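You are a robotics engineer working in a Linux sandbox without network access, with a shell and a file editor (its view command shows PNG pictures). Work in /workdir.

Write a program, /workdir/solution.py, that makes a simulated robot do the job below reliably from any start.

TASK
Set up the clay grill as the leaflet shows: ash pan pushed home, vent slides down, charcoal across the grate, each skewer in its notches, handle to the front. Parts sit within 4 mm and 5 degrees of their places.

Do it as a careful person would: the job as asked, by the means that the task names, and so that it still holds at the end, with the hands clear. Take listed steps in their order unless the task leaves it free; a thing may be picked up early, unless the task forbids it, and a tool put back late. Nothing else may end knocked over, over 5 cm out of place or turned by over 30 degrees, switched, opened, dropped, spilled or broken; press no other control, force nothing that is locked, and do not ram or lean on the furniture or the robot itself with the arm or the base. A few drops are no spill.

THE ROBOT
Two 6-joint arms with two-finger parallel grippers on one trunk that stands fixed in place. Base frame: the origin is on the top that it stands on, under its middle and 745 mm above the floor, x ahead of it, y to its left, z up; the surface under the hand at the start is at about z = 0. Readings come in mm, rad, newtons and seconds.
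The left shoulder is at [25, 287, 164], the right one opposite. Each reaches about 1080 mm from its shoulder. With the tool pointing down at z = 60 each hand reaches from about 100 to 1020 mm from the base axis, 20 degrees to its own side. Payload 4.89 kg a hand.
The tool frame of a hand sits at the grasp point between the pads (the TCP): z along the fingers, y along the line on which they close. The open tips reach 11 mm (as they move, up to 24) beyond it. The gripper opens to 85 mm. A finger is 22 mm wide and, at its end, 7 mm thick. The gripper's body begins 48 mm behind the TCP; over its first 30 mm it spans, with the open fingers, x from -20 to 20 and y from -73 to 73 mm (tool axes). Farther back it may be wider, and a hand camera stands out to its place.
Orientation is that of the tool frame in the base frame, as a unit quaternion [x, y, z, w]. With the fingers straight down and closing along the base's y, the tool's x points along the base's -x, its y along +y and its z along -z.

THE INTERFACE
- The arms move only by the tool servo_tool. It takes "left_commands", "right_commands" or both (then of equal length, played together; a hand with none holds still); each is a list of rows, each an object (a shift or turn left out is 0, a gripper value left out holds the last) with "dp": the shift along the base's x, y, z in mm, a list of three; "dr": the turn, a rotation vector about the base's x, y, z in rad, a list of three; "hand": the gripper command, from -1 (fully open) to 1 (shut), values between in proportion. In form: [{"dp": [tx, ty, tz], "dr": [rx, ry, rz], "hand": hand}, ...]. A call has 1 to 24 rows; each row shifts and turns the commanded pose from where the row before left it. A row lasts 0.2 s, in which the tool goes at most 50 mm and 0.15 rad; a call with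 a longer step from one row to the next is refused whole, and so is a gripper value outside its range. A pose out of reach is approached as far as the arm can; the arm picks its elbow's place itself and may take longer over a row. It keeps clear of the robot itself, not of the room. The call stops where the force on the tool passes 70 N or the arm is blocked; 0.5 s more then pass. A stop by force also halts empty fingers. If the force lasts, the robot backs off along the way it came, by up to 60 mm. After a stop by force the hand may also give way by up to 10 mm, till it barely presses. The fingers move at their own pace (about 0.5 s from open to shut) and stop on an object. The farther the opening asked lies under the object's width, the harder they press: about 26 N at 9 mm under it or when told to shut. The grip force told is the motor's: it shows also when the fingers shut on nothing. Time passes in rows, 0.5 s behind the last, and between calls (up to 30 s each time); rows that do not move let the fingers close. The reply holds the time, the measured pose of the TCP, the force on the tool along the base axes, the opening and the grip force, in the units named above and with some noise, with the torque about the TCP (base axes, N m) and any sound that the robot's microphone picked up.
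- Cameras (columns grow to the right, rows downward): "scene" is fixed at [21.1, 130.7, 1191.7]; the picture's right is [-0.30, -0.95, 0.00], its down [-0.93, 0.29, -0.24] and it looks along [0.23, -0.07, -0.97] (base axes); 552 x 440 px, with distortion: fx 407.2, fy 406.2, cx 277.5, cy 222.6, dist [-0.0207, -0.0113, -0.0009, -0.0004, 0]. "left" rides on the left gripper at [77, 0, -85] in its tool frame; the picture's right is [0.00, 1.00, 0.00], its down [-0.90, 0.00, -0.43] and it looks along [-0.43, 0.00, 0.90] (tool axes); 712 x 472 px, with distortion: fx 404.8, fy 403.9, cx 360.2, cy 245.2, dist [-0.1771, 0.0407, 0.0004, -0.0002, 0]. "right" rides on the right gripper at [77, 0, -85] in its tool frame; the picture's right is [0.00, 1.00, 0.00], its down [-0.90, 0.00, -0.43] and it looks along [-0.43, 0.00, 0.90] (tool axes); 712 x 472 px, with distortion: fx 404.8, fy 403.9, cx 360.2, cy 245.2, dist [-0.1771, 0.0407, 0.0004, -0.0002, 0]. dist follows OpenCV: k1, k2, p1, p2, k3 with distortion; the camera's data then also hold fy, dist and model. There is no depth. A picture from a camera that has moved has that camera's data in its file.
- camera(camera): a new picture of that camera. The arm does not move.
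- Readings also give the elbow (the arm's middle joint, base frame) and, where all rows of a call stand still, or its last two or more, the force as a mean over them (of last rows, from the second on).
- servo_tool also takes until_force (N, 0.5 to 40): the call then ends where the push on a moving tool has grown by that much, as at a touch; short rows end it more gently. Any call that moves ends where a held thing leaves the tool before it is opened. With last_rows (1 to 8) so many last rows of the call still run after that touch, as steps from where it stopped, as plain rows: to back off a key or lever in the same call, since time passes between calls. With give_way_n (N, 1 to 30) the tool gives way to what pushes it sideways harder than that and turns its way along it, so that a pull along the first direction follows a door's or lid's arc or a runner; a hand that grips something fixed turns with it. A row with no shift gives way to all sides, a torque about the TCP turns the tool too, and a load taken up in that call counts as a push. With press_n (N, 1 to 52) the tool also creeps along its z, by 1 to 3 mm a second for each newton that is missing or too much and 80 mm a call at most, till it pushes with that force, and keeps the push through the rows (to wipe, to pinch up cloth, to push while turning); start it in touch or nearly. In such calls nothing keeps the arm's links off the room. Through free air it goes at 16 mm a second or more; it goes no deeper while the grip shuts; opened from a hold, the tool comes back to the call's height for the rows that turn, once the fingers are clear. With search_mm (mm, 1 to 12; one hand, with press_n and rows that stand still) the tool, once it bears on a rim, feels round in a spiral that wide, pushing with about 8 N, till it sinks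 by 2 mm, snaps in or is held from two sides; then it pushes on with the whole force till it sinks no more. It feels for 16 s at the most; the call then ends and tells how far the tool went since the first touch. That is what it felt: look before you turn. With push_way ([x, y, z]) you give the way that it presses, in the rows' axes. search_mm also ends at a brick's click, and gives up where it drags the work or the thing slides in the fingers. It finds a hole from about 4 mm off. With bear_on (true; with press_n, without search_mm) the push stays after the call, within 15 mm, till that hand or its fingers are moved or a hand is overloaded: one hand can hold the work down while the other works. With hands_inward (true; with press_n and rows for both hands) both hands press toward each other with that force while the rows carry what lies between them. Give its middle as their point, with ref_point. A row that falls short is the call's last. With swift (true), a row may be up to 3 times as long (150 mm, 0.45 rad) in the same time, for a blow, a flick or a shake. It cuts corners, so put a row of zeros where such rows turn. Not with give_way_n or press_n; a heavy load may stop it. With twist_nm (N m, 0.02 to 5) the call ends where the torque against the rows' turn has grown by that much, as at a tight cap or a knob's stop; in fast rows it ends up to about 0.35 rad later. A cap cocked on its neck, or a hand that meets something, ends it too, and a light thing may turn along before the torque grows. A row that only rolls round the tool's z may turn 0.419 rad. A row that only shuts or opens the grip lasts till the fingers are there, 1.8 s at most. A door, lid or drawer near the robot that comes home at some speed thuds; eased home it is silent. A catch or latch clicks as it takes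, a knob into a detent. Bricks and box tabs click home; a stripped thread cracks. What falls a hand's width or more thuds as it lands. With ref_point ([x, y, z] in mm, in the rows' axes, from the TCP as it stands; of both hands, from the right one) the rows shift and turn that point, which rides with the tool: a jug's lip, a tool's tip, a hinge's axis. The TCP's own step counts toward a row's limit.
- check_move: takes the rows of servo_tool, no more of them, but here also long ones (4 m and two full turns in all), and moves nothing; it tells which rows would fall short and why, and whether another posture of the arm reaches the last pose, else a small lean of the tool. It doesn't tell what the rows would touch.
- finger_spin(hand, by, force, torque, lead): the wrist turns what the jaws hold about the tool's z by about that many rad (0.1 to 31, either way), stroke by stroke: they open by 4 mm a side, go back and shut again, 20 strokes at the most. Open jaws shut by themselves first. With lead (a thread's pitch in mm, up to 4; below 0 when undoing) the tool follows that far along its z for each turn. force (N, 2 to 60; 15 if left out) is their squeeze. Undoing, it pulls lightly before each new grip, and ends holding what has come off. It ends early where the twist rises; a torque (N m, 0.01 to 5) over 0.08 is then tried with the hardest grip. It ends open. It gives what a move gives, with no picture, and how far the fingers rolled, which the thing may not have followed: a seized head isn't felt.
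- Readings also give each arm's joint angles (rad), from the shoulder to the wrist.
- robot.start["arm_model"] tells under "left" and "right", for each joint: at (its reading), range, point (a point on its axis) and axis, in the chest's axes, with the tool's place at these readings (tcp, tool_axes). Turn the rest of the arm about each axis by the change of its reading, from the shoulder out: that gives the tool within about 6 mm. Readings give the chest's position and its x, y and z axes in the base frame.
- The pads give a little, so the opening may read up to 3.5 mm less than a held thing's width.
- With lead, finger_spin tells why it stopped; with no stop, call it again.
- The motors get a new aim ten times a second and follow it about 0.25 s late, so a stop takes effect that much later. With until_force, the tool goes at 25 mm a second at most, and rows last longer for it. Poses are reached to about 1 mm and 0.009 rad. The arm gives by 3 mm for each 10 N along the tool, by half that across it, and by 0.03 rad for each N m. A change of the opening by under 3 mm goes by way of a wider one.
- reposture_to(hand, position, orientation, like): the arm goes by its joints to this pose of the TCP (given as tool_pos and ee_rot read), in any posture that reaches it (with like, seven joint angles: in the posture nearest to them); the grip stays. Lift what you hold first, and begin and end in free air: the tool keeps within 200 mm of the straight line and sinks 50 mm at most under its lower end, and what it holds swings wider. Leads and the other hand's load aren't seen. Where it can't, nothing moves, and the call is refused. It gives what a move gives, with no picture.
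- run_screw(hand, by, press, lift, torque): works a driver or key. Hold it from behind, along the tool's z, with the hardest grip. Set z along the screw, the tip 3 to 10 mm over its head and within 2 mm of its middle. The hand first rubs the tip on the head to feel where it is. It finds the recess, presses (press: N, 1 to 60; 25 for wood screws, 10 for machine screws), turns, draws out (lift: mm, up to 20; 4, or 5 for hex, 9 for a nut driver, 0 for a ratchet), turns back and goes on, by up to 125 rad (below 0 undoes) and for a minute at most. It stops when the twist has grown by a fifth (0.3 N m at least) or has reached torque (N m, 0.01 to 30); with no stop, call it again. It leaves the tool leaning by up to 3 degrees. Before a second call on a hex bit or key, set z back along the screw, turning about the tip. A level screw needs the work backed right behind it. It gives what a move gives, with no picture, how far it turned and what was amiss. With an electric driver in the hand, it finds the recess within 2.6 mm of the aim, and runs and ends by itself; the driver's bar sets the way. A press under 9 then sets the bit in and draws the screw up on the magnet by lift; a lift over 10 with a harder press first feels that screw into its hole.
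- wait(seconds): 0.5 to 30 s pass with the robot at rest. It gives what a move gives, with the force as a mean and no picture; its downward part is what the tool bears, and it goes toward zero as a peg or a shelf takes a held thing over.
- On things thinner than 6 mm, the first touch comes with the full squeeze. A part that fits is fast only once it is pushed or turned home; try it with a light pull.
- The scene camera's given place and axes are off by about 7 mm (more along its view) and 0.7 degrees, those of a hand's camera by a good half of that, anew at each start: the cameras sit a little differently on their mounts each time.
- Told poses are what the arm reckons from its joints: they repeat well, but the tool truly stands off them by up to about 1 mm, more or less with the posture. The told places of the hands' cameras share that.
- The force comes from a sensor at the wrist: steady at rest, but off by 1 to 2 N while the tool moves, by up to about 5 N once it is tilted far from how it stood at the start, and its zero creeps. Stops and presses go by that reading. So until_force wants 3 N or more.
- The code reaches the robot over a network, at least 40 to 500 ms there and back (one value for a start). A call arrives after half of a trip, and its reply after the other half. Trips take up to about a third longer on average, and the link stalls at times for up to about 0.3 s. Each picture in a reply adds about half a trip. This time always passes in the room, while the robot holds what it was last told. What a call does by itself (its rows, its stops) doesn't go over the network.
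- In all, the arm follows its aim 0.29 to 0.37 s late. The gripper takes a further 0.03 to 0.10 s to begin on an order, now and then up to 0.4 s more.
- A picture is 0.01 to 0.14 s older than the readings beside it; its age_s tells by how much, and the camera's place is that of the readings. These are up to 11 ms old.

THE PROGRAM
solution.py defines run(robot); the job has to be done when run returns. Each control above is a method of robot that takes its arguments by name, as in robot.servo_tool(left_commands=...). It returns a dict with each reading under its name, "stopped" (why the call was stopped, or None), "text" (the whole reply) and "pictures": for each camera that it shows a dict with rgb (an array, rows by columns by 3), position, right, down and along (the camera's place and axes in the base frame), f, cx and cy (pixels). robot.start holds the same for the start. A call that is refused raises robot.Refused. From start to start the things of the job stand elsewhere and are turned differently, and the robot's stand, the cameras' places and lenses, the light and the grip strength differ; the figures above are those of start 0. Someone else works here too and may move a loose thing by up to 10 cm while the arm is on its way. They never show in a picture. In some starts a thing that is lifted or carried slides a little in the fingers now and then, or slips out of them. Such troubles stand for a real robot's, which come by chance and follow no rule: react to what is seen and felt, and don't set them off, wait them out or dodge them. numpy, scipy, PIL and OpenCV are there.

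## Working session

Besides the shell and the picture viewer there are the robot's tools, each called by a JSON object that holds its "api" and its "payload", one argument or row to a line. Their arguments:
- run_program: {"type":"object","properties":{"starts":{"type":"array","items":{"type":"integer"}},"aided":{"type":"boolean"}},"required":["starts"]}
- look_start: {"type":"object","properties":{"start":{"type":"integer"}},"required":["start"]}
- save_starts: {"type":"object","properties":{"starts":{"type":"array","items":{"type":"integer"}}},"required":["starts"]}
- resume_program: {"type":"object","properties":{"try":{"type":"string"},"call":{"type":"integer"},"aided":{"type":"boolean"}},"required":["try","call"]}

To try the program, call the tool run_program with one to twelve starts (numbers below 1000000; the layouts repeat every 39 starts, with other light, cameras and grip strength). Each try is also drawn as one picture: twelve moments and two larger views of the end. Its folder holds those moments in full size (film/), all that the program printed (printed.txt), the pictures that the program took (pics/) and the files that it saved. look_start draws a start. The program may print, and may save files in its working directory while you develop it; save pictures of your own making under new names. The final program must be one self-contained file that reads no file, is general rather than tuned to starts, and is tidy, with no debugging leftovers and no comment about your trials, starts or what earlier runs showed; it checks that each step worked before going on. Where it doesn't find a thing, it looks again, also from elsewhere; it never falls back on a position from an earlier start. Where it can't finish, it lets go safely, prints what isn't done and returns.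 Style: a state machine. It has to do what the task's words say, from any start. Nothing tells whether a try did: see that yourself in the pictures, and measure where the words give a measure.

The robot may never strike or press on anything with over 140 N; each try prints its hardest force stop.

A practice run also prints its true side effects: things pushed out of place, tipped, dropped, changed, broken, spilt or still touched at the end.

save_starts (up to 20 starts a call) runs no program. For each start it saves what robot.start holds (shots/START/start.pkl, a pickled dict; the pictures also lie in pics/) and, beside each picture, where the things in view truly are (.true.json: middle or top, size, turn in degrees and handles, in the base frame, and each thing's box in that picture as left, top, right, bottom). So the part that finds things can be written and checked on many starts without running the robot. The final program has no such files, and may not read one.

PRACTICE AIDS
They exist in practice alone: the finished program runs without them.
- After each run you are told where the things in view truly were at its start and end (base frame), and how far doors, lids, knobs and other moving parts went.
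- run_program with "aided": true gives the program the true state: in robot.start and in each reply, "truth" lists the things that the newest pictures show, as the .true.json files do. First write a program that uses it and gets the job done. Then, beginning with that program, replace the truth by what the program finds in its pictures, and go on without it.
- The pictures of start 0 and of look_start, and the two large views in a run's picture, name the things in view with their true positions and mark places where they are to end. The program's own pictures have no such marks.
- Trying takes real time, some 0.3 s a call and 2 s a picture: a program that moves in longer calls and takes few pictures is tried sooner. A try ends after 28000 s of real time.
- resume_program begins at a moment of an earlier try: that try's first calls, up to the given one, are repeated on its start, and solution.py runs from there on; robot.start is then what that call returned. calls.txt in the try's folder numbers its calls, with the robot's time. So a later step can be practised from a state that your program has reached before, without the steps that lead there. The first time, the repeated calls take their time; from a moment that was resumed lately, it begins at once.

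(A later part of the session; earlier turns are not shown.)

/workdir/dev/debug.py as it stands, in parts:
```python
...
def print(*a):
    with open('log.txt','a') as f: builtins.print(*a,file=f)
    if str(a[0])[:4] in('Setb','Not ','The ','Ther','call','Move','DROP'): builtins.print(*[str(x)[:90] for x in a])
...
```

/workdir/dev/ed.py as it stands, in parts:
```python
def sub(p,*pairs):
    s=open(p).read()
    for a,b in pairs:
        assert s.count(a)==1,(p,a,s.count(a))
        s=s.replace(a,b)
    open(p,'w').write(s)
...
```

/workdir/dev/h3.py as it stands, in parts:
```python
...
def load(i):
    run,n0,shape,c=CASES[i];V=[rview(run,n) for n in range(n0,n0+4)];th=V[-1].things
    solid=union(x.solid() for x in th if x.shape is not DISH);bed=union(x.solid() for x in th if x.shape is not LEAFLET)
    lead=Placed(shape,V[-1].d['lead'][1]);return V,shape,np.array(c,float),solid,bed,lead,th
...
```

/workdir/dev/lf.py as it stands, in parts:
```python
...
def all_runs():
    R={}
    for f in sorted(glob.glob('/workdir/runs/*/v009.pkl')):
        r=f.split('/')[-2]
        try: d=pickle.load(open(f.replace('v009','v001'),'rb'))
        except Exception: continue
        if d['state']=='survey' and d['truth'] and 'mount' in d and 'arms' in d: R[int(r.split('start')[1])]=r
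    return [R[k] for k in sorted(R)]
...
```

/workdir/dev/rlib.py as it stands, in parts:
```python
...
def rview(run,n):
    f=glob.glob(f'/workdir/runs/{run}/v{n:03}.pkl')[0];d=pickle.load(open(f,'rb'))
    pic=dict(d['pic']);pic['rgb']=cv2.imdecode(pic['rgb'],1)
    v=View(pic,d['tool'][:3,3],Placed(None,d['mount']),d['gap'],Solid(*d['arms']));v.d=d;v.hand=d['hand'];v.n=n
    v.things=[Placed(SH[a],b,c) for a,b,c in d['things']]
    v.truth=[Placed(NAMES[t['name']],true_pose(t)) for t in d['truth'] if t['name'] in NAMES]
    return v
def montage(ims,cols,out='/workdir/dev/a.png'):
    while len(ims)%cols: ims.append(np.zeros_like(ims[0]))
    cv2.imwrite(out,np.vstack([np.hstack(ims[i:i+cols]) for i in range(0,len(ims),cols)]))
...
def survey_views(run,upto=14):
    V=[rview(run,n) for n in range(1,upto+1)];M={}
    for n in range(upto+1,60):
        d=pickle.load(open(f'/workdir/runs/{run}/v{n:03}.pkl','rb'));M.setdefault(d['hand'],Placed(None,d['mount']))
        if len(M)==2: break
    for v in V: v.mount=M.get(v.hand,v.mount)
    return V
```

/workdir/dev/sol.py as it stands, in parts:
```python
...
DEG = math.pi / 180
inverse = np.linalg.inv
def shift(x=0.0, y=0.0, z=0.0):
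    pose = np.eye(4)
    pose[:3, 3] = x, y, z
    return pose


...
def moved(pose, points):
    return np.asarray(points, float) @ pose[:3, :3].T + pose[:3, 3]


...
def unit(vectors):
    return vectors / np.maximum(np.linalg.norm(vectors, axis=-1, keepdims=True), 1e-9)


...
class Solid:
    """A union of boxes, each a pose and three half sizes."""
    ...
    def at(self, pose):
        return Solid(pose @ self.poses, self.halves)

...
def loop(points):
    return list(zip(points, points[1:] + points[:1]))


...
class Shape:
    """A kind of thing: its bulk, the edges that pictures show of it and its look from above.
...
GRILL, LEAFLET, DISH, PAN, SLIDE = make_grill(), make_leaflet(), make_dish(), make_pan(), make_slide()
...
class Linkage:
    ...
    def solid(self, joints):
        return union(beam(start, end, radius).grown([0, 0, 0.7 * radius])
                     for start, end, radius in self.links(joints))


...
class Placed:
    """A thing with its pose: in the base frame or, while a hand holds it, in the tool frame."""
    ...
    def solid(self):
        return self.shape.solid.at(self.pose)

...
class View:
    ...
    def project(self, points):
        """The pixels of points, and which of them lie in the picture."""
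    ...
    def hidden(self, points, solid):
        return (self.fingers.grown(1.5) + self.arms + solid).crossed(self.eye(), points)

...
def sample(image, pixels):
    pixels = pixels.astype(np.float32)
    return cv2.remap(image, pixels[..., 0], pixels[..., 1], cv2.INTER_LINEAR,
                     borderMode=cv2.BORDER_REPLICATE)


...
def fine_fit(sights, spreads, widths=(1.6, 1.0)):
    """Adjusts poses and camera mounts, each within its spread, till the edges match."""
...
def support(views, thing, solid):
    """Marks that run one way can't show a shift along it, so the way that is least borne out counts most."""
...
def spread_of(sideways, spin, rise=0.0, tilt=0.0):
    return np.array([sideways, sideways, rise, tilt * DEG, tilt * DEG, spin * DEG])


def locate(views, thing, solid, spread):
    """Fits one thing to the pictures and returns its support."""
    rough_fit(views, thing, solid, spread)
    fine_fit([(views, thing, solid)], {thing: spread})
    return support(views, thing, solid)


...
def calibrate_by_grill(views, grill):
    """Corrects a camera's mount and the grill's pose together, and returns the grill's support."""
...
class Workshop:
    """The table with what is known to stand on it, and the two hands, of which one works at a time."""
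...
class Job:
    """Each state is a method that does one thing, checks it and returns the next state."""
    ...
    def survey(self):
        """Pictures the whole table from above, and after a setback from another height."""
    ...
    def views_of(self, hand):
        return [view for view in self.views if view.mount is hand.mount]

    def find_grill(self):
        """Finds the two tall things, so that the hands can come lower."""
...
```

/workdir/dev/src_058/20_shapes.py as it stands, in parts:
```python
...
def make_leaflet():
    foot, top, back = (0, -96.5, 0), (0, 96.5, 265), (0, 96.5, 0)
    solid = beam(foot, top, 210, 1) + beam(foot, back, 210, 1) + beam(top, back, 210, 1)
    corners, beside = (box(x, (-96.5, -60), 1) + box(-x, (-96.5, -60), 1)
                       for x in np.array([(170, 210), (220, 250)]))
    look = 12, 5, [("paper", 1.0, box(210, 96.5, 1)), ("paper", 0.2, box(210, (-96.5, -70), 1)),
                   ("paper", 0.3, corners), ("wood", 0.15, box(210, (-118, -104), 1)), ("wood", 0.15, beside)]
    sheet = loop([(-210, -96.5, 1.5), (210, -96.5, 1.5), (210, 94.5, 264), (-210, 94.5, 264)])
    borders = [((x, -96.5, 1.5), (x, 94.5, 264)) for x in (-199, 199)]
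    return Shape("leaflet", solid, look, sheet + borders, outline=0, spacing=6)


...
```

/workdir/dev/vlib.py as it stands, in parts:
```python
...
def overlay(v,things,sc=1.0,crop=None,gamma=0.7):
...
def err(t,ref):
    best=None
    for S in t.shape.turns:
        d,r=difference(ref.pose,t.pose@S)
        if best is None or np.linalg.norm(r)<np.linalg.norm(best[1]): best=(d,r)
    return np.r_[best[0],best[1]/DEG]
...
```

```bash
cd /workdir && grep -E "leaflet s=|found|notched" runs/059_start152/log.txt | cut -c1-420; cat dev/rlib.py | head -50; cat dev/p1.py | head -40; grep -h "leaflet s=" runs/0{39,46,50,51,52,53,55}_*/log.txt | grep "vs truth" | sed 's/.*leaflet s=\([0-9.]*\).*vs truth \(.*\) tilt.*/\1 \2/' | sort | head -80
```

```text
    fit v[1, 2, 3, 4, 5, 6, 7, 8, 9, 10, 11, 12, 13, 14] leaflet s=0.44 last=[0.69, 104.39] d=[-0.3 -7.1  0. ] r=[ 0.   0.  -4.4] vs truth [-23.3   0.9  -0.7] yaw 1.4 tilt 0.0/0
   found [('rim fr', 445, 300, 86), ('ash pa', 252, 64, -81), ('grate', 184, 288, 84), ('log', 265, -438, 146), ('log', 285, -104, 83), ('log', 158, -147, 99), ('notche', 564, -114, 89), ('dish', 440, -304, 90), ('dumpli', 455, -304, -89), ('leek s', 394, -436, 2), ('meatba', 455, -251, -89), ('vent s', 436, -167, 115), ('vent s', 275, -181, -57), ('notche', 557, 330, 90)] cpu 17.2
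[233 t=481] PLAN notched bar at [ 563.9 -113.9    0. ] -> back bar right lean 12 x [ 1.  -0.   0.2] open 30 cost 5.2 cpu 1.0
    fit v[55] notched bar s=0.75 last=[0.75, 265.36] d=[-0.5  0.1  0.8] r=[0.  0.  0.1] vs truth [-0.6  0.2  0.8] yaw -0.4 tilt 0.0/0
    fit v[55, 56] notched bar s=0.81 last=[0.93, 174.18] d=[ 0.2 -0.3  0.4] r=[0. 0. 0.] vs truth [-0.3 -0.1  1.2] yaw -0.3 tilt 0.0/0
    fit v[57] notched bar held s=0.98 last=[0.98, 83.58] d=[-0.4 -0.1  0.3] r=[0.3 0.1 0.1] vs truth [-0.1  0.4  0.4] yaw -0.3 tilt 0.5/0
    fit v[58, 59] notched bar s=0.97 last=[0.95, 243.28] d=[ 0.3 -0.1  0.4] r=[-0.2 -0.5  0.2] vs truth [-0.3 -0.3  0.4] yaw 0.1 tilt 0.5/0
from vlib import *
SH={s.name:s for s in NAMES.values()}
def rview(run,n):
    f=glob.glob(f'/workdir/runs/{run}/v{n:03}.pkl')[0];d=pickle.load(open(f,'rb'))
    pic=dict(d['pic']);pic['rgb']=cv2.imdecode(pic['rgb'],1)
    v=View(pic,d['tool'][:3,3],Placed(None,d['mount']),d['gap'],Solid(*d['arms']));v.d=d;v.hand=d['hand'];v.n=n
    v.things=[Placed(SH[a],b,c) for a,b,c in d['things']]
    v.truth=[Placed(NAMES[t['name']],true_pose(t)) for t in d['truth'] if t['name'] in NAMES]
    return v
def montage(ims,cols,out='/workdir/dev/a.png'):
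    while len(ims)%cols: ims.append(np.zeros_like(ims[0]))
    cv2.imwrite(out,np.vstack([np.hstack(ims[i:i+cols]) for i in range(0,len(ims),cols)]))
if __name__=='__main__':
    run=sys.argv[1];mode=sys.argv[2];ns=list(map(int,sys.argv[3:]));ims=[]
    for n in ns:
        v=rview(run,n);im=overlay(v,[t for t in {'t':v.truth,'b':v.things,'n':[]}[mode] if t.shape is not LEAFLET],1.0 if len(ns)<7 else 0.7)
        cv2.putText(im,f"{n} {v.d['state']} {v.hand}",(5,20),0,0.6,(0,255,255),2);ims.append(im)
    montage(ims,1 if len(ns)==1 else 2 if len(ns)<7 else 3)
def survey_views(run,upto=14):
    V=[rview(run,n) for n in range(1,upto+1)];M={}
    for n in range(upto+1,60):
        d=pickle.load(open(f'/workdir/runs/{run}/v{n:03}.pkl','rb'));M.setdefault(d['hand'],Placed(None,d['mount']))
        if len(M)==2: break
    for v in V: v.mount=M.get(v.hand,v.mount)
    return V
from vlib import *
class R: pass
def shop_for(n):
    r=R();r.start=pickle.load(open(f'../shots/{n}/start.pkl','rb'))
    import json
    T={}
    for f in glob.glob(f'../shots/{n}/pics/*.true.json'):
        d=json.load(open(f))
        for t in (d if isinstance(d,list) else d['things']):
            if t['name'] in NAMES and not (t['name']=='leaflet' and t['centre'][1]>420): T[(t['name'],tuple(t['centre']))]=t
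    shop=Workshop(r);shop.things=[Placed(NAMES[t['name']],true_pose(t)) for t in T.values()]
    if not shop.all(LEAFLET): shop.things.append(Placed(LEAFLET,standing(*(shop.all(GRILL)[0].pose[:2,3]+(204,263)),-math.pi/2)))
    shop.grill,shop.leaflet=shop.all(GRILL)[0],shop.all(LEAFLET)[0];shop.fence()
    return shop
if __name__=='__main__':
  for n in map(int,sys.argv[1:]):
    shop=shop_for(n);g=shop.all(GRILL)[0];seated=[g]
    for goal in GOALS:
        th=[t for t in shop.all(goal.shape) if t not in seated]
        if not th: continue
        t=th[0];solid=shop.room(t);loose=union(x.solid() for x in shop.things if x not in seated and x is not t)
        t0=time.time();out=[]
        for h in shop.hands:
            A=[(pick_room(h.arm,solid,t,gr)[0],max(place_room(h.arm,solid,loose,gr,goal._replace(place=goal.place@sp),g.pose)[0] for sp in t.shape.turns),gr.final) for gr in GRIPS[t.shape]]
            A=np.array(A);F=A[A[:,2]>0]
            out.append(f'{h.name[0]} pick {(A[:,0]>1.5).sum():2}/{(F[:,0]>1.5).sum():2} {A[:,0].max():5.1f} place {(F[:,1]>0).sum():2} {F[:,1].max():5.1f} both {((F[:,0]>1.5)&(F[:,1]>0)).sum():2}')
        print(n,goal.name.ljust(17),len(GRIPS[t.shape]),' | '.join(out),round(time.time()-t0,1))
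        t.pose=g.pose@goal.place;seated.append(t)
0.13 [-285.8  -59.3   -0.7] yaw -7.9
0.41 [ 1.6 -9.3 -0.7] yaw 0.3
0.43 [ 1.2 -7.5 -0.7] yaw 0.2
0.47 [ 1.6  1.9 -0.7] yaw 0.3
0.48 [ 0.9  1.9 -0.7] yaw 0.5
0.49 [ 0.   2.2 -0.7] yaw 0.3
0.49 [ 0.8  2.6 -0.7] yaw 0.2
0.49 [ 1.   1.3 -0.7] yaw 0.1
0.50 [ 0.9 -1.  -0.7] yaw -0.2
0.50 [ 1.   0.2 -0.7] yaw 0.0
0.50 [ 1.1 -0.5 -0.7] yaw -0.3
0.51 [ 0.9 -0.1 -0.7] yaw -0.2
0.51 [ 1.  -0.5 -0.7] yaw 0.1
0.51 [ 1.2  0.3 -0.7] yaw 0.2
0.51 [ 1.4 -1.1 -0.7] yaw 0.1
0.51 [-0.4  2.3 -0.7] yaw 0.4
0.51 [-0.4 -0.3 -0.7] yaw -0.1
0.52 [ 0.2  2.1 -0.7] yaw 0.3
0.52 [-0.1 -0.7 -0.7] yaw 0.3
0.53 [ 0.6  1.5 -0.7] yaw 0.2
0.53 [ 1.7  0.4 -0.7] yaw -0.5
0.53 [ 2.2  0.4 -0.7] yaw -0.5
0.54 [ 1.1  1.4 -0.7] yaw 0.1
0.54 [ 1.8  1.6 -0.7] yaw 0.4
0.55 [ 0.4 -0.9 -0.7] yaw -0.4
0.55 [ 0.9  1.3 -0.7] yaw -0.0
0.55 [ 1.1 -0.4 -0.7] yaw 0.0
0.55 [ 1.1 -0.7 -0.7] yaw -0.3
0.55 [ 1.3 -0.8 -0.7] yaw 0.0
0.55 [ 1.4  0.  -0.7] yaw -0.4
0.55 [ 1.5 10.7 -0.7] yaw 0.3
0.56 [ 0.6 11.7 -0.7] yaw 0.1
0.56 [ 0.7  2.  -0.7] yaw -0.2
0.56 [ 0.8 -0.1 -0.7] yaw -0.0
0.56 [ 1.  -0.8 -0.7] yaw -0.1
0.56 [ 1.7 -1.1 -0.7] yaw -0.6
0.57 [ 0.5  0.5 -0.7] yaw -0.3
0.57 [ 0.6 -2.3 -0.7] yaw -0.6
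0.57 [ 0.7  1.9 -0.7] yaw 0.6
0.57 [ 0.9 -0.2 -0.7] yaw 0.0
0.57 [ 1.1  0.  -0.7] yaw -0.0
0.57 [ 1.3  1.6 -0.7] yaw 0.7
0.57 [ 1.6 -0.9 -0.7] yaw -0.4
0.57 [-0.3  1.  -0.7] yaw 0.2
0.58 [ 1.   1.9 -0.7] yaw 0.6
0.58 [ 1.8 -0.7 -0.7] yaw -0.0
0.58 [-1.2  0.5 -0.7] yaw 0.2
0.59 [ 0.1  2.2 -0.7] yaw 0.3
0.59 [ 0.9  0.5 -0.7] yaw 0.4
0.59 [ 1.2  0.5 -0.7] yaw 0.1
0.59 [ 1.3 -1.2 -0.7] yaw -0.0
0.59 [ 1.8  2.1 -0.7] yaw 0.1
0.59 [ 2.2  0.7 -0.7] yaw 0.1
0.59 [ 2.2 -0.2 -0.7] yaw 0.1
0.59 [ 2.3  3.7 -0.7] yaw 0.1
0.60 [ 0.5 -1.1 -0.7] yaw -0.6
0.60 [ 0.8 -1.4 -0.7] yaw -0.3
0.60 [ 1.   2.4 -0.7] yaw 0.4
0.60 [ 1.4  0.6 -0.7] yaw 0.1
0.60 [ 1.6 -0.2 -0.7] yaw -0.1
0.61 [ 1.3  1.3 -0.7] yaw -0.4
0.61 [ 1.3  1.6 -0.7] yaw 0.1
0.61 [ 1.3 -0.3 -0.7] yaw 0.1
0.61 [ 1.6  1.7 -0.7] yaw 0.5
0.61 [ 2.5 -1.7 -0.7] yaw -0.4
0.61 [ 2.6 -1.9 -0.7] yaw -0.4
0.62 [ 0.4  1.3 -0.7] yaw 0.4
0.62 [ 0.4  2.7 -0.7] yaw 0.2
0.62 [ 0.6  0.7 -0.7] yaw 0.5
0.62 [ 1.2 -1.1 -0.7] yaw 0.2
0.62 [ 1.7 -0.5 -0.7] yaw 0.1
0.63 [ 1.6  1.7 -0.7] yaw 0.0
0.63 [ 1.7  1.2 -0.7] yaw 0.2
0.64 [ 0.3  0.5 -0.7] yaw 0.3
0.64 [ 1.   2.  -0.7] yaw 0.7
0.65 [ 1.5 -0.3 -0.7] yaw 0.2
0.66 [ 1.3  1.  -0.7] yaw 0.2
0.67 [ 0.5  1.2 -0.7] yaw 0.2
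0.67 [ 0.6  1.2 -0.7] yaw 0.3
0.69 [ 1.9  1.8 -0.7] yaw 0.5
```

```bash
cd /workdir/dev && cat lf6.py; sed -n 1,60p vlib.py; export OMP_NUM_THREADS=1 OPENBLAS_NUM_THREADS=1; cat > lg3.py <<'E'
from rlib import *
run=sys.argv[1]
V=survey_views(run,14);ims=[]
bel=[t for t in rview(run,20).things if t.shape is LEAFLET]
tr=[t for v in V for t in v.truth if t.shape is LEAFLET][:1]
for v in V:
    s=support([v],tr[0],Solid());b=support([v],bel[0],Solid())
    print(v.n,v.hand,np.round(s,2),np.round(b,2))
    if s.seen>40:
        im=overlay(v,bel+tr,0.9);cv2.putText(im,f"{v.n}",(5,20),0,0.6,(0,255,255),2);ims.append(im)
print(support(V,tr[0],Solid()),support(V,bel[0],Solid()))
montage(ims[:6],2)
E
python3 lg3.py 059_start152
```

```text
# whole opening, offline, on the saved surveys
from lf import *
import sol
k=int(sys.argv[1])
for run in all_runs()[k::2]:
    V,M,T=survey(run);S=[v for v in V if v.d['state']=='survey'];t0=time.process_time()
    truth=[]
    for v in S:
        for t in v.truth:
            if not any(u.shape is t.shape and np.linalg.norm(u.pose[:3,3]-t.pose[:3,3])<5 for u in truth): truth.append(t)
    shop=Workshop.__new__(Workshop);shop.things=[];shop.seated={};shop.extent=np.zeros((0,2))
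    class H: pass
    shop.hands=[H(),H()]
    for h,n in zip(shop.hands,('left','right')): h.mount=M[n]
    job=Job.__new__(Job);job.shop=shop;job.views=S;job.disproved=[];job.plan_sweep=lambda:None
    job.find_grill();views=list(S);sh=[]
    for n,h in zip(('right','left'),shop.hands[::-1]):
        close=[v for v in V if v.d['state']=='calibrate' and v.hand==n]
        sh.append(calibrate_by_grill(job.views_of(h)+close,shop.grill));views+=close
    ls=locate(views,shop.leaflet,shop.grill.solid(),spread_of(4,1.2)).share
    le=err(shop.leaflet,T[LEAFLET]) if LEAFLET in T else np.zeros(6)
    job.find_parts()
    bad=[]
    for t in shop.things[2:]:
        c=[u for u in truth if u.shape is t.shape]
        if not c: continue
        e=min((err(t,u) for u in c),key=lambda e:np.linalg.norm(e[:2]))
        if np.linalg.norm(e[:2])>5 or abs(e[5])>5: bad.append((t.shape.name,e[[0,1,2,5]].round().tolist()))
    print(run,'grill %.2f leaflet %.2f'%(min(sh),ls),le[[0,1,5]].round(1),'missing',[s.name for s in job.missing().elements()],'bad',bad,flush=True)
import pickle,glob,time,sys
from sol import *
np.set_printoptions(precision=2,suppress=True,linewidth=170)
NAMES={'clay grill':GRILL,'ash pan':PAN,'fire grate':GRATE,'charcoal log':LOG,'rim frame':FRAME,'notched bar':BAR,'vent slide':SLIDE,'dumpling skewer':DUMPLING,'leek skewer':LEEK,'meatball skewer':MEATBALL,'square dish':DISH,'leaflet':LEAFLET}
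def true_pose(t):
    s=NAMES[t['name']];P=standing(*t['centre'][:2],t['yaw']*DEG,t['foot_top_z'][0]+s.height)
    return P@shift(y=16.5) if 'skewer' in t['name'] else P
def load(f):
    d=pickle.load(open(f,'rb'));K={h:Linkage(d['start'],h) for h in('left','right')}
    M={h:Placed(None,CAMERA_MOUNT) for h in K};V=[]
    for p in d['pics']:
        v=View(p['pic'],p['tool'][:3,3],M[p['hand']],p['gap'],union(K[h].solid(p['joints'][h]) for h in K)+box(45,45,(0,1200)))
        v.tag,v.hand=p['tag'],p['hand'];V.append(v)
    T=[Placed(NAMES[t['name']],true_pose(t)) for t in d['truth'] if t['name'] in NAMES]
    return V,M,T
def overlay(v,things,sc=1.0,crop=None,gamma=0.7):
    im=v.rgb[:,:,::-1];im=(255*(im/np.percentile(im,99.5)).clip(0,1)**gamma).astype(np.uint8);im=cv2.resize(im,None,fx=sc,fy=sc,interpolation=cv2.INTER_CUBIC)
    for t in things:
        for tr in traces([v],t,union(o.solid() for o in things if o is not t and not o.held)):
            m,trust=tr.nearest(np.zeros(len(tr.weights)),1.3)
            for u,k in zip((tr.pixels+0.5)*sc-0.5,trust): cv2.circle(im,(int(round(u[0])),int(round(u[1]))),1 if sc>1.4 else 0,(0,255,0) if k>0.35 else (0,0,255),-1)
    im=im[::-1,::-1]
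    if crop: im=im[int(crop[1]*sc):int(crop[3]*sc),int(crop[0]*sc):int(crop[2]*sc)]
    return im.copy()
def err(t,ref):
    best=None
    for S in t.shape.turns:
        d,r=difference(ref.pose,t.pose@S)
        if best is None or np.linalg.norm(r)<np.linalg.norm(best[1]): best=(d,r)
    return np.r_[best[0],best[1]/DEG]
def calibrate(V,M,g0):
    G={}
    for h in M:
        W=[v for v in V if v.hand==h];pads=Placed(PADS,np.eye(4),True)
        rough_fit(W[:3],pads,Solid(),np.array([2.5,2.5,3,0,0,0]));M[h].correct(np.r_[-pads.pose[:3,3],0,0,0]);pads.pose=np.eye(4)
        g=Placed(GRILL,g0.pose);rough_fit(W,g,Solid(),spread_of(4,2))
        fine_fit([(W,g,Solid()),(W[-1:],pads,Solid())],{g:spread_of(5,2,0.3),M[h]:spread_of(3,.4,3,.4)},(4,2.5,1.6,1,1))
        G[h]=g
    return G
def edge_offsets(items,width=2.0,show=10):
    """items: (views,thing,solid); per straight edge (folded by symmetry) the offset in mm in the thing's frame"""
    acc={}
    for W,t,solid in items:
        for v in W:
            for tr in traces([v],t,solid,1e-9):
                m,k=tr.nearest(np.zeros(len(tr.weights)),width)
                S=tr.slopes[t][:,:3]@t.pose[:3,:3]
                for row,s,mi,ki,w in zip(tr.rows,S,m,k,tr.weights):
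                    ax=np.abs(row[3:6]).argmax();p=row[:3].copy();sg=np.where(p<0,-1,1)
                    if row[8]!=0: continue
                    if len(t.shape.turns)==1 and t.shape is not PADS:
                        sg[{PAN:1,SLIDE:0}.get(t.shape,1)]=1
                    if t.shape is PADS: sg[0]=sg[2]=1
                    p=p*sg;p[ax]=np.nan
                    acc.setdefault(tuple('.' if np.isnan(x) else round(float(x),1) for x in p),[]).append([*(s*sg),mi,ki*w,w])
    for key,A in sorted(acc.items(),key=lambda kv:-len(kv[1]))[:show]:
        A=np.array(A);S=A[:,:3].copy();S[:,key.index('.')]=0;w=A[:,4]
        x=np.zeros(3)
        for _ in range(5):
            ww=w/(1+((A[:,3]-S@x)/0.6)**2);x=np.linalg.solve(S.T@(S*ww[:,None])+np.eye(3)*3,S.T@(ww*A[:,3]))
1 left [  0.52 144.37] [  0.34 147.67]
2 left [0. 0.] [0. 0.]
3 left [0. 0.] [0. 0.]
4 left [  0.41 170.64] [  0.29 163.01]
5 right [0. 0.] [0. 0.]
6 right [0. 0.] [0. 0.]
7 right [0. 0.] [0. 0.]
8 right [ 0.56 62.35] [ 0.12 67.27]
9 right [ 0.93 72.84] [ 0.5  75.44]
10 right [ 0.59 99.23] [  0.31 101.49]
11 right [  0.42 114.28] [  0.69 122.44]
12 left [ 0.78 70.45] [ 0.53 73.73]
13 left [ 0.3  92.56] [ 0.36 96.41]
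14 left [  0.36 108.61] [  0.67 115.83]
Support(share=np.float64(0.5201712523356278), seen=np.float64(935.3299912494142)) Support(share=np.float64(0.43104155121909943), seen=np.float64(963.2918936892211))
```

View /workdir/dev/a.png

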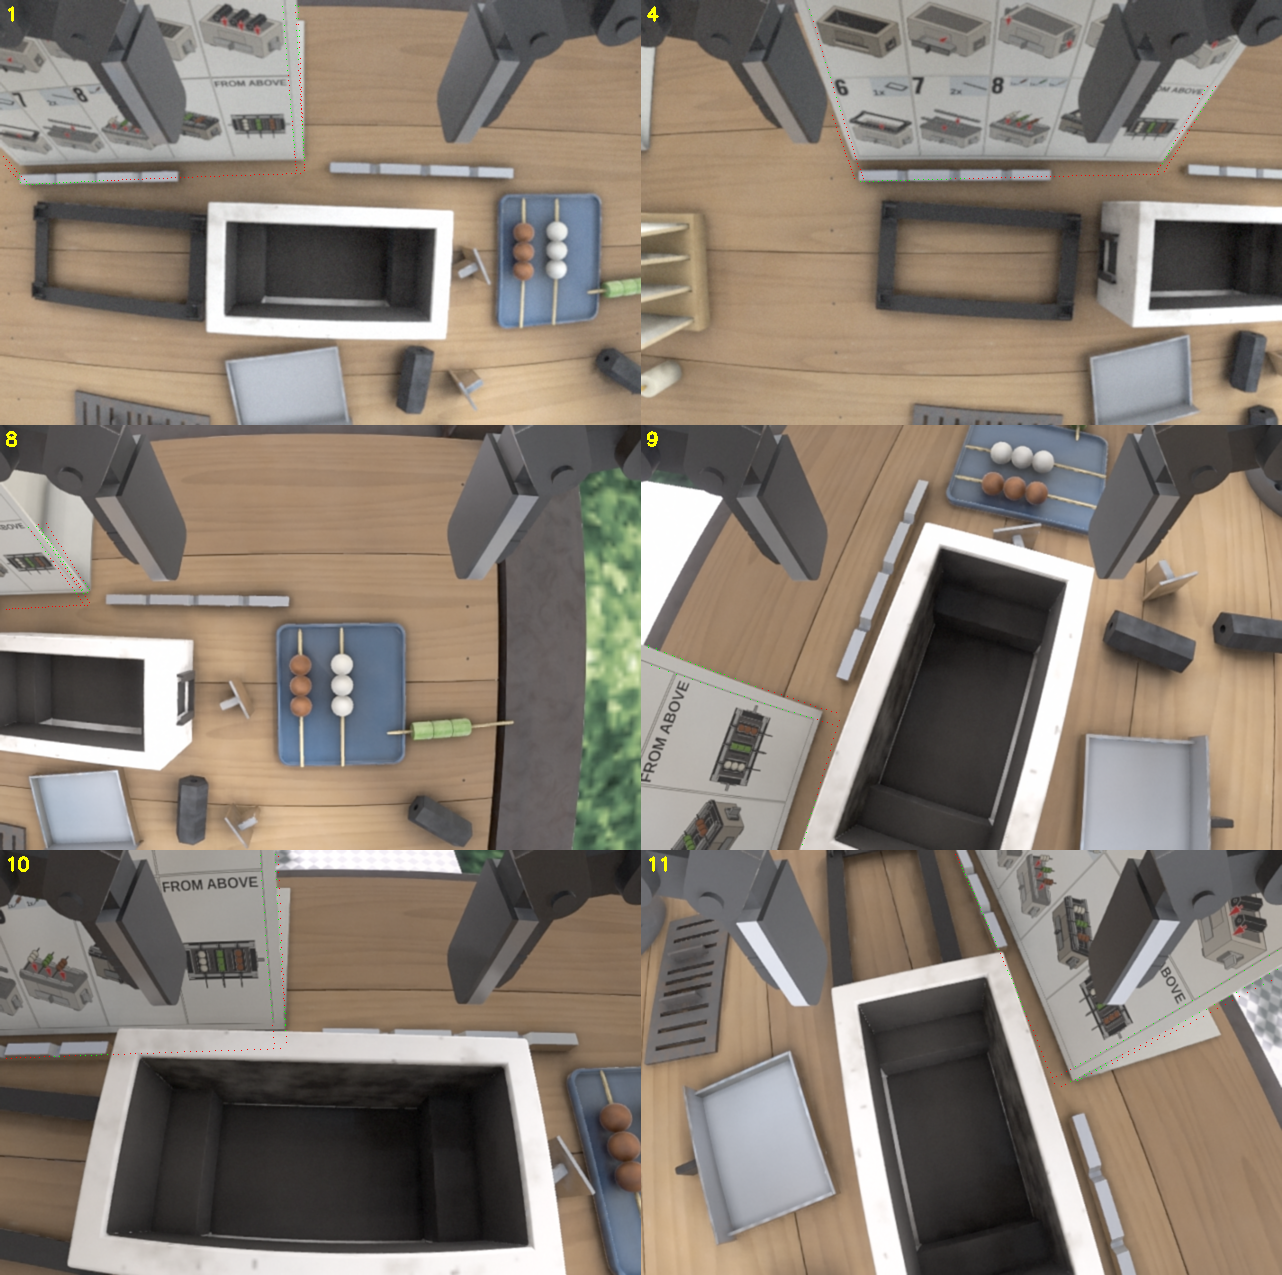

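```bash
cd /workdir/dev && cat lf.py | head -40; sed -n 60,80p vlib.py; export OMP_NUM_THREADS=1 OPENBLAS_NUM_THREADS=1; cat > lf7.py <<'E'
# leaflet: cache the state before the leaflet's edge fit, for all saved surveys
from lf import *
import sol
k=int(sys.argv[1]);out={}
for run in all_runs()[k::2]:
    try: V,M,T=survey(run)
    except Exception as e: print(run,'skip',e);continue
    if LEAFLET not in T: continue
    S=[v for v in V if v.d['state']=='survey']
    shop=Workshop.__new__(Workshop);shop.things=[];shop.seated={};shop.extent=np.zeros((0,2))
    class H: pass
    shop.hands=[H(),H()]
    for h,n in zip(shop.hands,('left','right')): h.mount=M[n]
    job=Job.__new__(Job);job.shop=shop;job.views=S
    job.find_grill()
    for n,h in zip(('right','left'),shop.hands[::-1]):
        close=[v for v in V if v.d['state']=='calibrate' and v.hand==n]
        calibrate_by_grill(job.views_of(h)+close,shop.grill)
    out[run]=dict(grill=shop.grill.pose,leaflet=shop.leaflet.pose,mounts={n:M[n].pose for n in M},truth=T[LEAFLET].pose)
    print(run,err(shop.leaflet,T[LEAFLET])[[0,1,5]].round(1),flush=True)
pickle.dump(out,open(f'lf7_{k}.pkl','wb'))
E
python3 -c "
from lf import *
print(len(all_runs()),all_runs()[-30:])"
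```

```text
from rlib import *
import os,re
def survey(run):
    V=[];M={h:Placed(None,CAMERA_MOUNT) for h in('left','right')};T={}
    for n in range(1,16):
        if not os.path.exists(f'/workdir/runs/{run}/v{n:03}.pkl'): break
        v=rview(run,n)
        if v.d['state'] not in('survey','calibrate'): break
        v.mount=M[v.hand];V.append(v)
        for t in v.truth:
            if t.shape in(GRILL,LEAFLET): T.setdefault(t.shape,t)
    return V,M,T
def all_runs():
    R={}
    for f in sorted(glob.glob('/workdir/runs/*/v009.pkl')):
        r=f.split('/')[-2]
        try: d=pickle.load(open(f.replace('v009','v001'),'rb'))
        except Exception: continue
        if d['state']=='survey' and d['truth'] and 'mount' in d and 'arms' in d: R[int(r.split('start')[1])]=r
    return [R[k] for k in sorted(R)]
if __name__=='__main__':
    k=int(sys.argv[1]);out={}
    for run in all_runs()[k::2]:
        V,M,T=survey(run);S=[v for v in V if v.d['state']=='survey']
        for h in M: calibrate_by_pads([v for v in S if v.hand==h])
        out[run]={h:M[h].pose for h in M}
        G=likely_places(S,GRILL,WHOLE_TABLE,Solid(),8,0,0)
        g=Placed(GRILL,G[0][1]);x,y=g.pose[:2,3]
        L=likely_places(S,LEAFLET,((x-150,x+450),(y-550,y+600)),g.solid(),10,0,0)
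        def split(C,t):
            d=[np.linalg.norm(p[:2,3]-t.pose[:2,3]) for s,p in C]
            return max([s for (s,p),e in zip(C,d) if e<30],default=0),max([s for (s,p),e in zip(C,d) if e>60],default=0),d[0]
        print(run,'grill %.2f %.2f err %.0f'%split(G,T[GRILL]),' leaflet %.2f %.2f err %.0f'%split(L,T[LEAFLET]) if LEAFLET in T else '',flush=True)
    pickle.dump(out,open(f'mounts{k}.pkl','wb'))
            ww=w/(1+((A[:,3]-S@x)/0.6)**2);x=np.linalg.solve(S.T@(S*ww[:,None])+np.eye(3)*3,S.T@(ww*A[:,3]))
        print('   ',key,len(A),'trust',round(w.sum()/A[:,5].sum(),2),'offset',x,'res',round(float(np.median(abs(A[:,3]-S@x))),2))
def load_old(files):
    M={h:Placed(None,CAMERA_MOUNT) for h in('left','right')};V=[];T={}
    for f,h in files:
        d=pickle.load(open(f,'rb'));s=d['state']
        v=View(d['pic'],s[h+'_tool_pos'],M[h],s[h+'_finger_gap'],Solid());v.tag=f.split('/')[-1][:-4];v.hand=h;V.append(v)
        for t in d['truth'] or []:
            if t['name'] in NAMES: T[(t['name'],tuple(t['centre']))]=Placed(NAMES[t['name']],true_pose(t))
    return V,M,list(T.values())
121 ['052_start121', '051_start122', '051_start123', '051_start124', '051_start125', '053_start126', '053_start127', '053_start128', '053_start129', '053_start130', '053_start131', '053_start132', '053_start133', '053_start134', '053_start135', '053_start136', '053_start137', '055_start138', '055_start139', '055_start140', '055_start141', '055_start142', '055_start143', '055_start144', '055_start145', '055_start146', '055_start147', '055_start148', '055_start149', '059_start152']
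```

```bash
cd /workdir/dev && export OMP_NUM_THREADS=1 OPENBLAS_NUM_THREADS=1; time (python3 lf7.py 0 > lf7_0.txt 2>&1 & python3 lf7.py 1 > lf7_1.txt 2>&1; wait); cat lf7_0.txt lf7_1.txt | awk '{print}' | tr -d '[]' | awk '{if (($2*$2>64)||($3*$3>64)||($4*$4>4)) print}'; cat lf7_*.txt | wc -l
```

```text
059_start152 -23.    8.    5.8
039_start79  4.   4.  -2.2
055_start139  9.   2.  -1.2
055_start141 2.  0.  2.2
121
real	6m19.471s
user	12m20.243s
sys	0m1.213s
```

```bash
cd /workdir/dev && export OMP_NUM_THREADS=1 OPENBLAS_NUM_THREADS=1; cat > lf8.py <<'E'
from lf import *
import sol
C={**pickle.load(open('lf7_0.pkl','rb')),**pickle.load(open('lf7_1.pkl','rb'))}
def setup(run):
    V,M,T=survey(run);c=C[run]
    for n in M: M[n].pose=c['mounts'][n]
    return V,Placed(GRILL,c['grill']),Placed(LEAFLET,c['leaflet']),Placed(LEAFLET,c['truth'])
if __name__=='__main__':
    # rectified picture of the sheet, averaged over runs
    acc=0;cnt=0
    u=np.arange(-230,230,0.5);s=np.arange(-25,345,0.5)
    U,S=np.meshgrid(u,s);d=unit(np.array([0,191,262.5]))
    P=np.c_[U.ravel(),-96.5+d[1]*S.ravel(),1.5+d[2]*S.ravel()]
    for run in list(C)[::8]:
        V,g,l,t=setup(run);locate(V,t,g.solid(),spread_of(1,0.5))
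        for v in V:
            W=moved(t.pose,P);px,ok=v.project(W)
            if ok.mean()<0.05: continue
            ok[ok]=~v.hidden(W[ok],g.solid())
            im=sample(v.rgb,px.reshape(*U.shape,2)).mean(2);ok=ok.reshape(U.shape)
            if ok.sum()<5000: continue
            acc=acc+im/np.percentile(im[ok],80)*ok;cnt=cnt+ok
    im=(acc/np.maximum(cnt,1)*220).clip(0,255).astype(np.uint8)[::-1]
    cv2.imwrite('a.png',cv2.resize(im,None,fx=1.4,fy=1.4))
E
time python3 lf8.py
```

```text
real	0m49.544s
user	0m48.717s
sys	0m0.870s
```

View /workdir/dev/a.png

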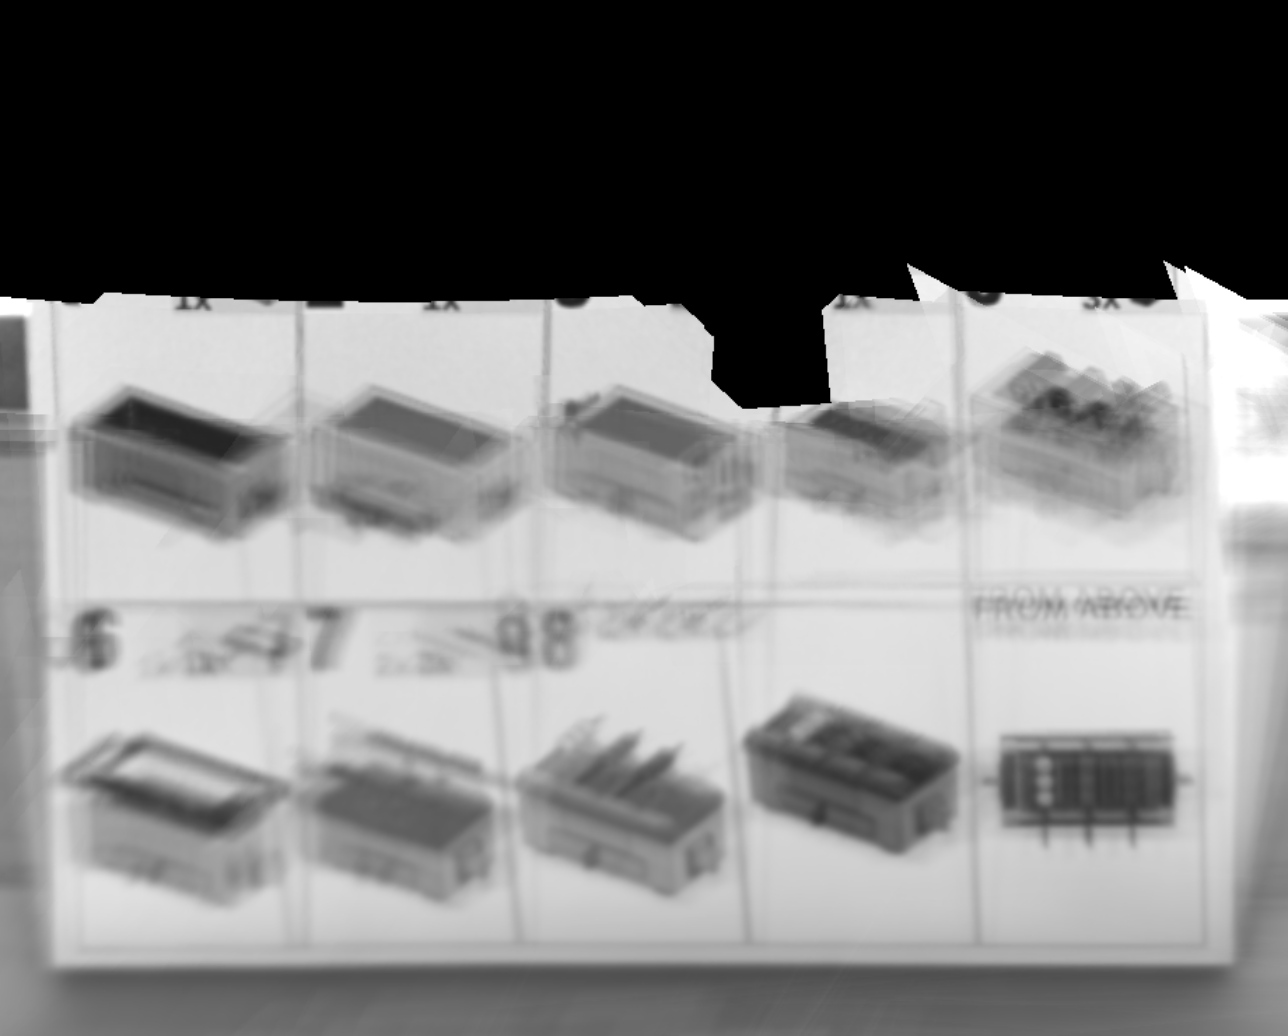

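```bash
cd /workdir/dev && export OMP_NUM_THREADS=1 OPENBLAS_NUM_THREADS=1; python3 - <<'E'
import json,glob
for n in (0,5):
    for f in glob.glob(f'../shots/{n}/pics/*scene.true.json'):
        d=json.load(open(f))
        for t in (d if isinstance(d,list) else d['things']):
            if t['name']=='leaflet': print(t)
E
cat > lf9.py <<'E'
from lf8 import *
u=np.arange(-230,230,1.0);s=np.arange(-15,300,1.0);U,S=np.meshgrid(u,s)
def rect(v,t,g,lean,y0=-96.5):
    P=np.c_[U.ravel(),y0+math.sin(lean)*S.ravel(),1.5+math.cos(lean)*S.ravel()]
    W=moved(t.pose,P);px,ok=v.project(W)
    if ok.mean()<0.05: return None
    ok[ok]=~v.hidden(W[ok],g.solid());ok=ok.reshape(U.shape)
    im=np.log(sample(v.rgb,px.reshape(*U.shape,2)).mean(2)+5)
    return im,ok
tot={}
for run in list(C)[::12]:
    V,g,l,t=setup(run);row=[]
    for lean in (20,23,25,27,29,31,33,36):
        R=[r for r in (rect(v,t,g,lean*DEG) for v in V) if r]
        H=[(cv2.GaussianBlur(im,(0,0),1.5)-cv2.GaussianBlur(im,(0,0),8),cv2.erode(ok.astype(np.uint8),np.ones((15,15)))>0) for im,ok in R]
        num=da=db=0
        for (a,oa),(b,ob) in itertools.combinations(H,2):
            m=oa&ob&(np.abs(U)<195)&(S>15)
            num+=(a*b)[m].sum();da+=(a*a)[m].sum();db+=(b*b)[m].sum()
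        row.append(num/math.sqrt(da*db+1e-9))
    print(run,np.round(row,2),flush=True)
E
time python3 lf9.py
```

```text
{'name': 'leaflet', 'centre': [649.0, 230.0, 133.0], 'size': [420.0, 193.0, 265.0], 'yaw': -90.0, 'tilt': 0, 'foot_top_z': [0.0, 265.0], 'box': [114, 57, 254, 186]}
{'name': 'leaflet', 'centre': [683.0, 258.0, 133.0], 'size': [420.0, 193.0, 265.0], 'yaw': -92.0, 'tilt': 0, 'foot_top_z': [0.0, 265.0], 'box': [40, 52, 255, 271]}
019_start0 [0.37 0.54 0.72 0.88 0.85 0.67 0.54 0.43]
032_start25 [0.57 0.7  0.8  0.94 0.92 0.8  0.71 0.63]
039_start78 [0.35 0.51 0.69 0.91 0.87 0.65 0.52 0.42]
050_start102 [0.44 0.58 0.71 0.87 0.89 0.77 0.65 0.54]
053_start126 [0.38 0.54 0.71 0.9  0.94 0.8  0.65 0.52]
059_start152 [0.46 0.6  0.74 0.92 0.92 0.77 0.65 0.56]
032_start24 [0.39 0.55 0.69 0.89 0.97 0.85 0.68 0.56]
038_start77 [0.38 0.54 0.66 0.83 0.97 0.77 0.62 0.52]
046_start101 [0.45 0.65 0.85 0.95 0.84 0.68 0.57 0.48]
051_start125 [0.52 0.7  0.83 0.94 0.9  0.75 0.64 0.55]
055_start149 [0.31 0.52 0.73 0.93 0.92 0.75 0.6  0.48]
real	0m49.571s
user	0m48.725s
sys	0m0.752s
```

```bash
cd /workdir/dev && export OMP_NUM_THREADS=1 OPENBLAS_NUM_THREADS=1; python3 - <<'E'
from ed import sub
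sub('src/20_shapes.py',
("foot, top, back = (0, -96.5, 0), (0, 96.5, 265), (0, 96.5, 0)","foot, top, back = (0, -96.5, 0), (0, 44, 265), (0, 96.5, 0)"),
("(210, 94.5, 264), (-210, 94.5, 264)","(210, 43, 264), (-210, 43, 264)"),
("(x, 94.5, 264))","(x, 43, 264))"))
E
./build.sh; sed -i 's/0,191,262.5/0,139.5,262.5/; s/-25,345/-25,310/' lf8.py; time python3 lf8.py
```

```text
real	0m48.607s
user	0m47.780s
sys	0m0.727s
```

View /workdir/dev/a.png

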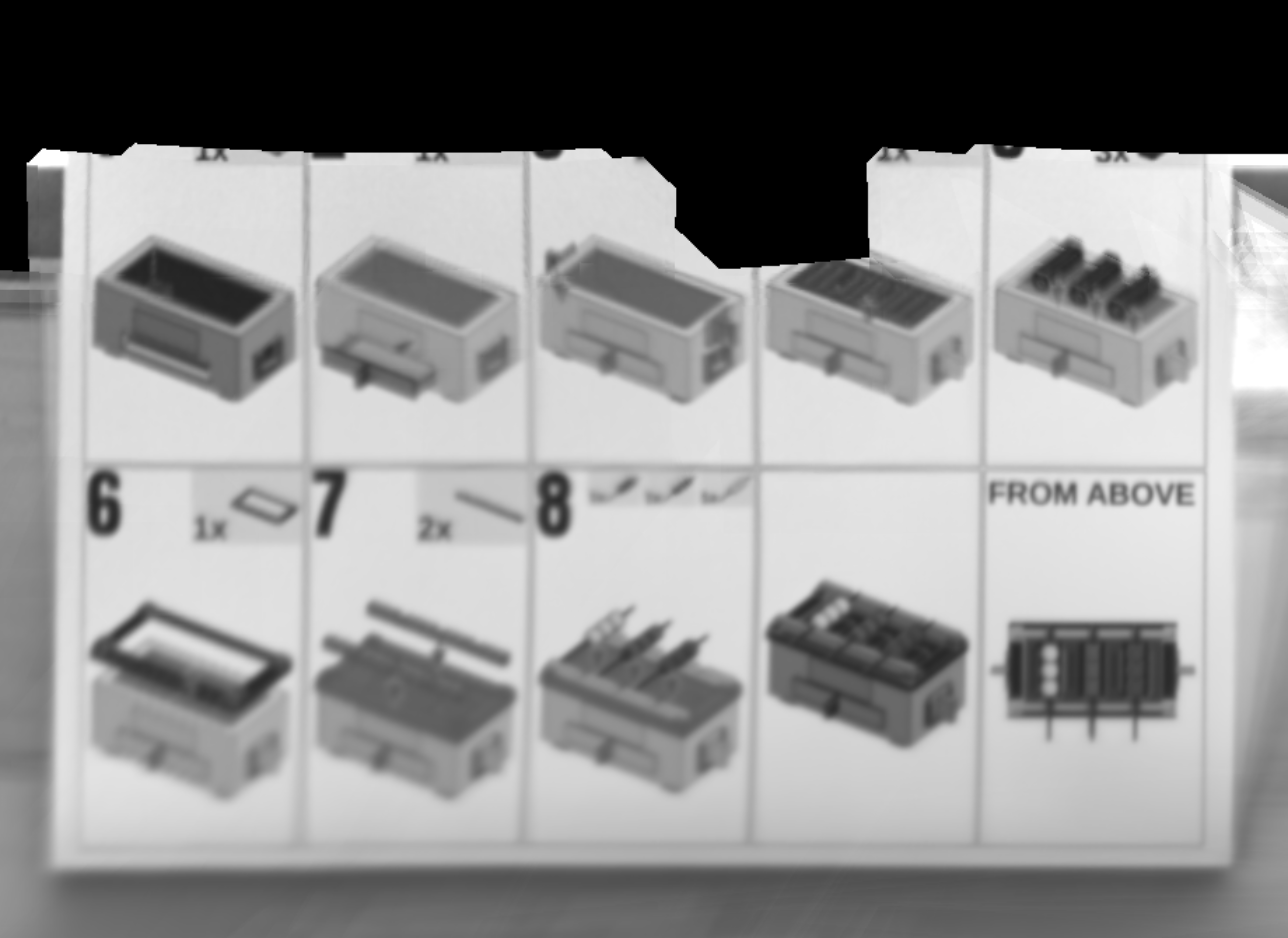

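```bash
cd /workdir/dev && export OMP_NUM_THREADS=1 OPENBLAS_NUM_THREADS=1; cat > lf10.py <<'E'
from lf8 import *
def model(lean,y0=-96.5,z0=1.5,inner=True):
    P=lambda u,s:(u,y0+s*math.sin(lean*DEG),z0+s*math.cos(lean*DEG))
    lines=loop([P(-210,0),P(210,0),P(210,297),P(-210,297)])+[(P(u,9),P(u,278)) for u in ((-200,-120,-40,40,120,200) if inner else (-200,200))]
    if inner: lines+=[(P(-200,s),P(200,s)) for s in (9,143)]
    return Shape('leaflet',LEAFLET.solid.at(shift(y=6)),LEAFLET.look,lines,outline=0,spacing=6)
M=model(28)
R=[]
for run in list(C)[::6]:
    V,g,l,t=setup(run);a=Placed(M,t.pose)
    s0=locate(V,a,g.solid(),spread_of(1.5,0.5)).share;e0=err(a,t)
    sp=spread_of(2,0.5,2,0.7);fine_fit([(V,a,g.solid())],{a:sp},(2.5,1.6,1,1));s=support(V,a,g.solid()).share
    D=inverse(t.pose)@a.pose;foot=moved(D,(0,-96.5,1.5));top=moved(D,(0,-96.5+297*math.sin(28*DEG),1.5+297*math.cos(28*DEG)))
    R.append([*foot,*top]);print(run,round(s0,2),e0[[0,1,5]],round(s,2),foot,top,flush=True)
print(np.median(R,0))
E
time python3 lf10.py
```

```text
019_start0 0.65 [-0.79 -0.37  0.02] 0.7 [ -0.76 -97.62   2.69] [  0.97  46.92 262.15]
031_start13 0.74 [ 1.47 -1.34  0.14] 0.81 [  1.08 -95.98   4.72] [  2.65  45.74 265.72]
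032_start25 0.83 [ 0.92 -0.63  0.08] 0.84 [  0.4  -96.36   3.03] [  1.43  46.03 263.66]
035_start39 0.85 [-0.01 -0.25  0.2 ] 0.88 [  0.15 -96.66   2.72] [  0.6   47.43 262.42]
039_start78 0.79 [-0.23 -1.05  0.04] 0.81 [ -0.09 -96.83   0.89] [  1.99  46.92 260.77]
046_start90 0.84 [ 0.94 -0.95 -0.36] 0.85 [  0.16 -96.     1.76] [  1.5   47.88 261.58]
050_start102 0.81 [ 2.42  0.94 -0.08] 0.86 [ -1.66 -95.89   5.62] [  1.17  44.8  267.17]
051_start114 0.84 [ 0.61  0.07 -0.17] 0.85 [ -0.82 -95.95   1.86] [  0.08  47.98 261.65]
053_start126 0.8 [ 1.51  0.4  -0.01] 0.81 [ -0.8  -95.89   3.59] [  0.32  44.19 265.48]
055_start138 0.85 [ 1.38 -0.72  0.21] 0.89 [  0.44 -95.95   2.96] [  1.91  46.54 263.54]
059_start152 0.82 [0.88 0.12 0.05] 0.84 [ -0.39 -96.16   2.96] [  0.54  45.89 263.79]
031_start11 0.75 [ 0.83 -0.37  0.15] 0.76 [  0.43 -96.53   3.4 ] [  1.26  46.1  263.92]
032_start24 0.83 [ 2.95 -0.41 -0.09] 0.85 [ -0.12 -94.65   4.1 ] [  2.02  46.94 265.17]
026_start38 0.81 [ 1.18 -0.73  0.23] 0.8 [  1.1  -95.96   3.89] [  2.02  46.54 264.47]
038_start77 0.87 [ 1.47 -0.75  0.25] 0.87 [  1.11 -95.52   2.72] [  1.23  46.69 263.46]
039_start89 0.85 [ 0.18 -0.62  0.27] 0.87 [  0.75 -97.     3.69] [  1.63  44.28 264.94]
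046_start101 0.85 [ 0.45 -1.35 -0.3 ] 0.86 [  0.88 -96.89   3.89] [  2.69  46.33 264.07]
051_start113 0.83 [1.32 0.37 0.04] 0.84 [ -0.45 -95.92   4.62] [  1.64  46.46 265.26]
051_start125 0.78 [ 0.05 -1.51  0.1 ] 0.8 [  1.73 -97.1    4.61] [  2.32  45.62 265.07]
053_start137 0.9 [ 1.73 -1.01 -0.01] 0.91 [  0.92 -95.23   2.62] [  1.42  45.44 264.2 ]
055_start149 0.87 [1.18 0.06 0.03] 0.88 [ -0.   -96.01   2.96] [  0.65  46.33 263.63]
[  0.16 -96.     3.03   1.43  46.33 263.92]
real	0m16.576s
user	0m15.978s
sys	0m0.268s
```

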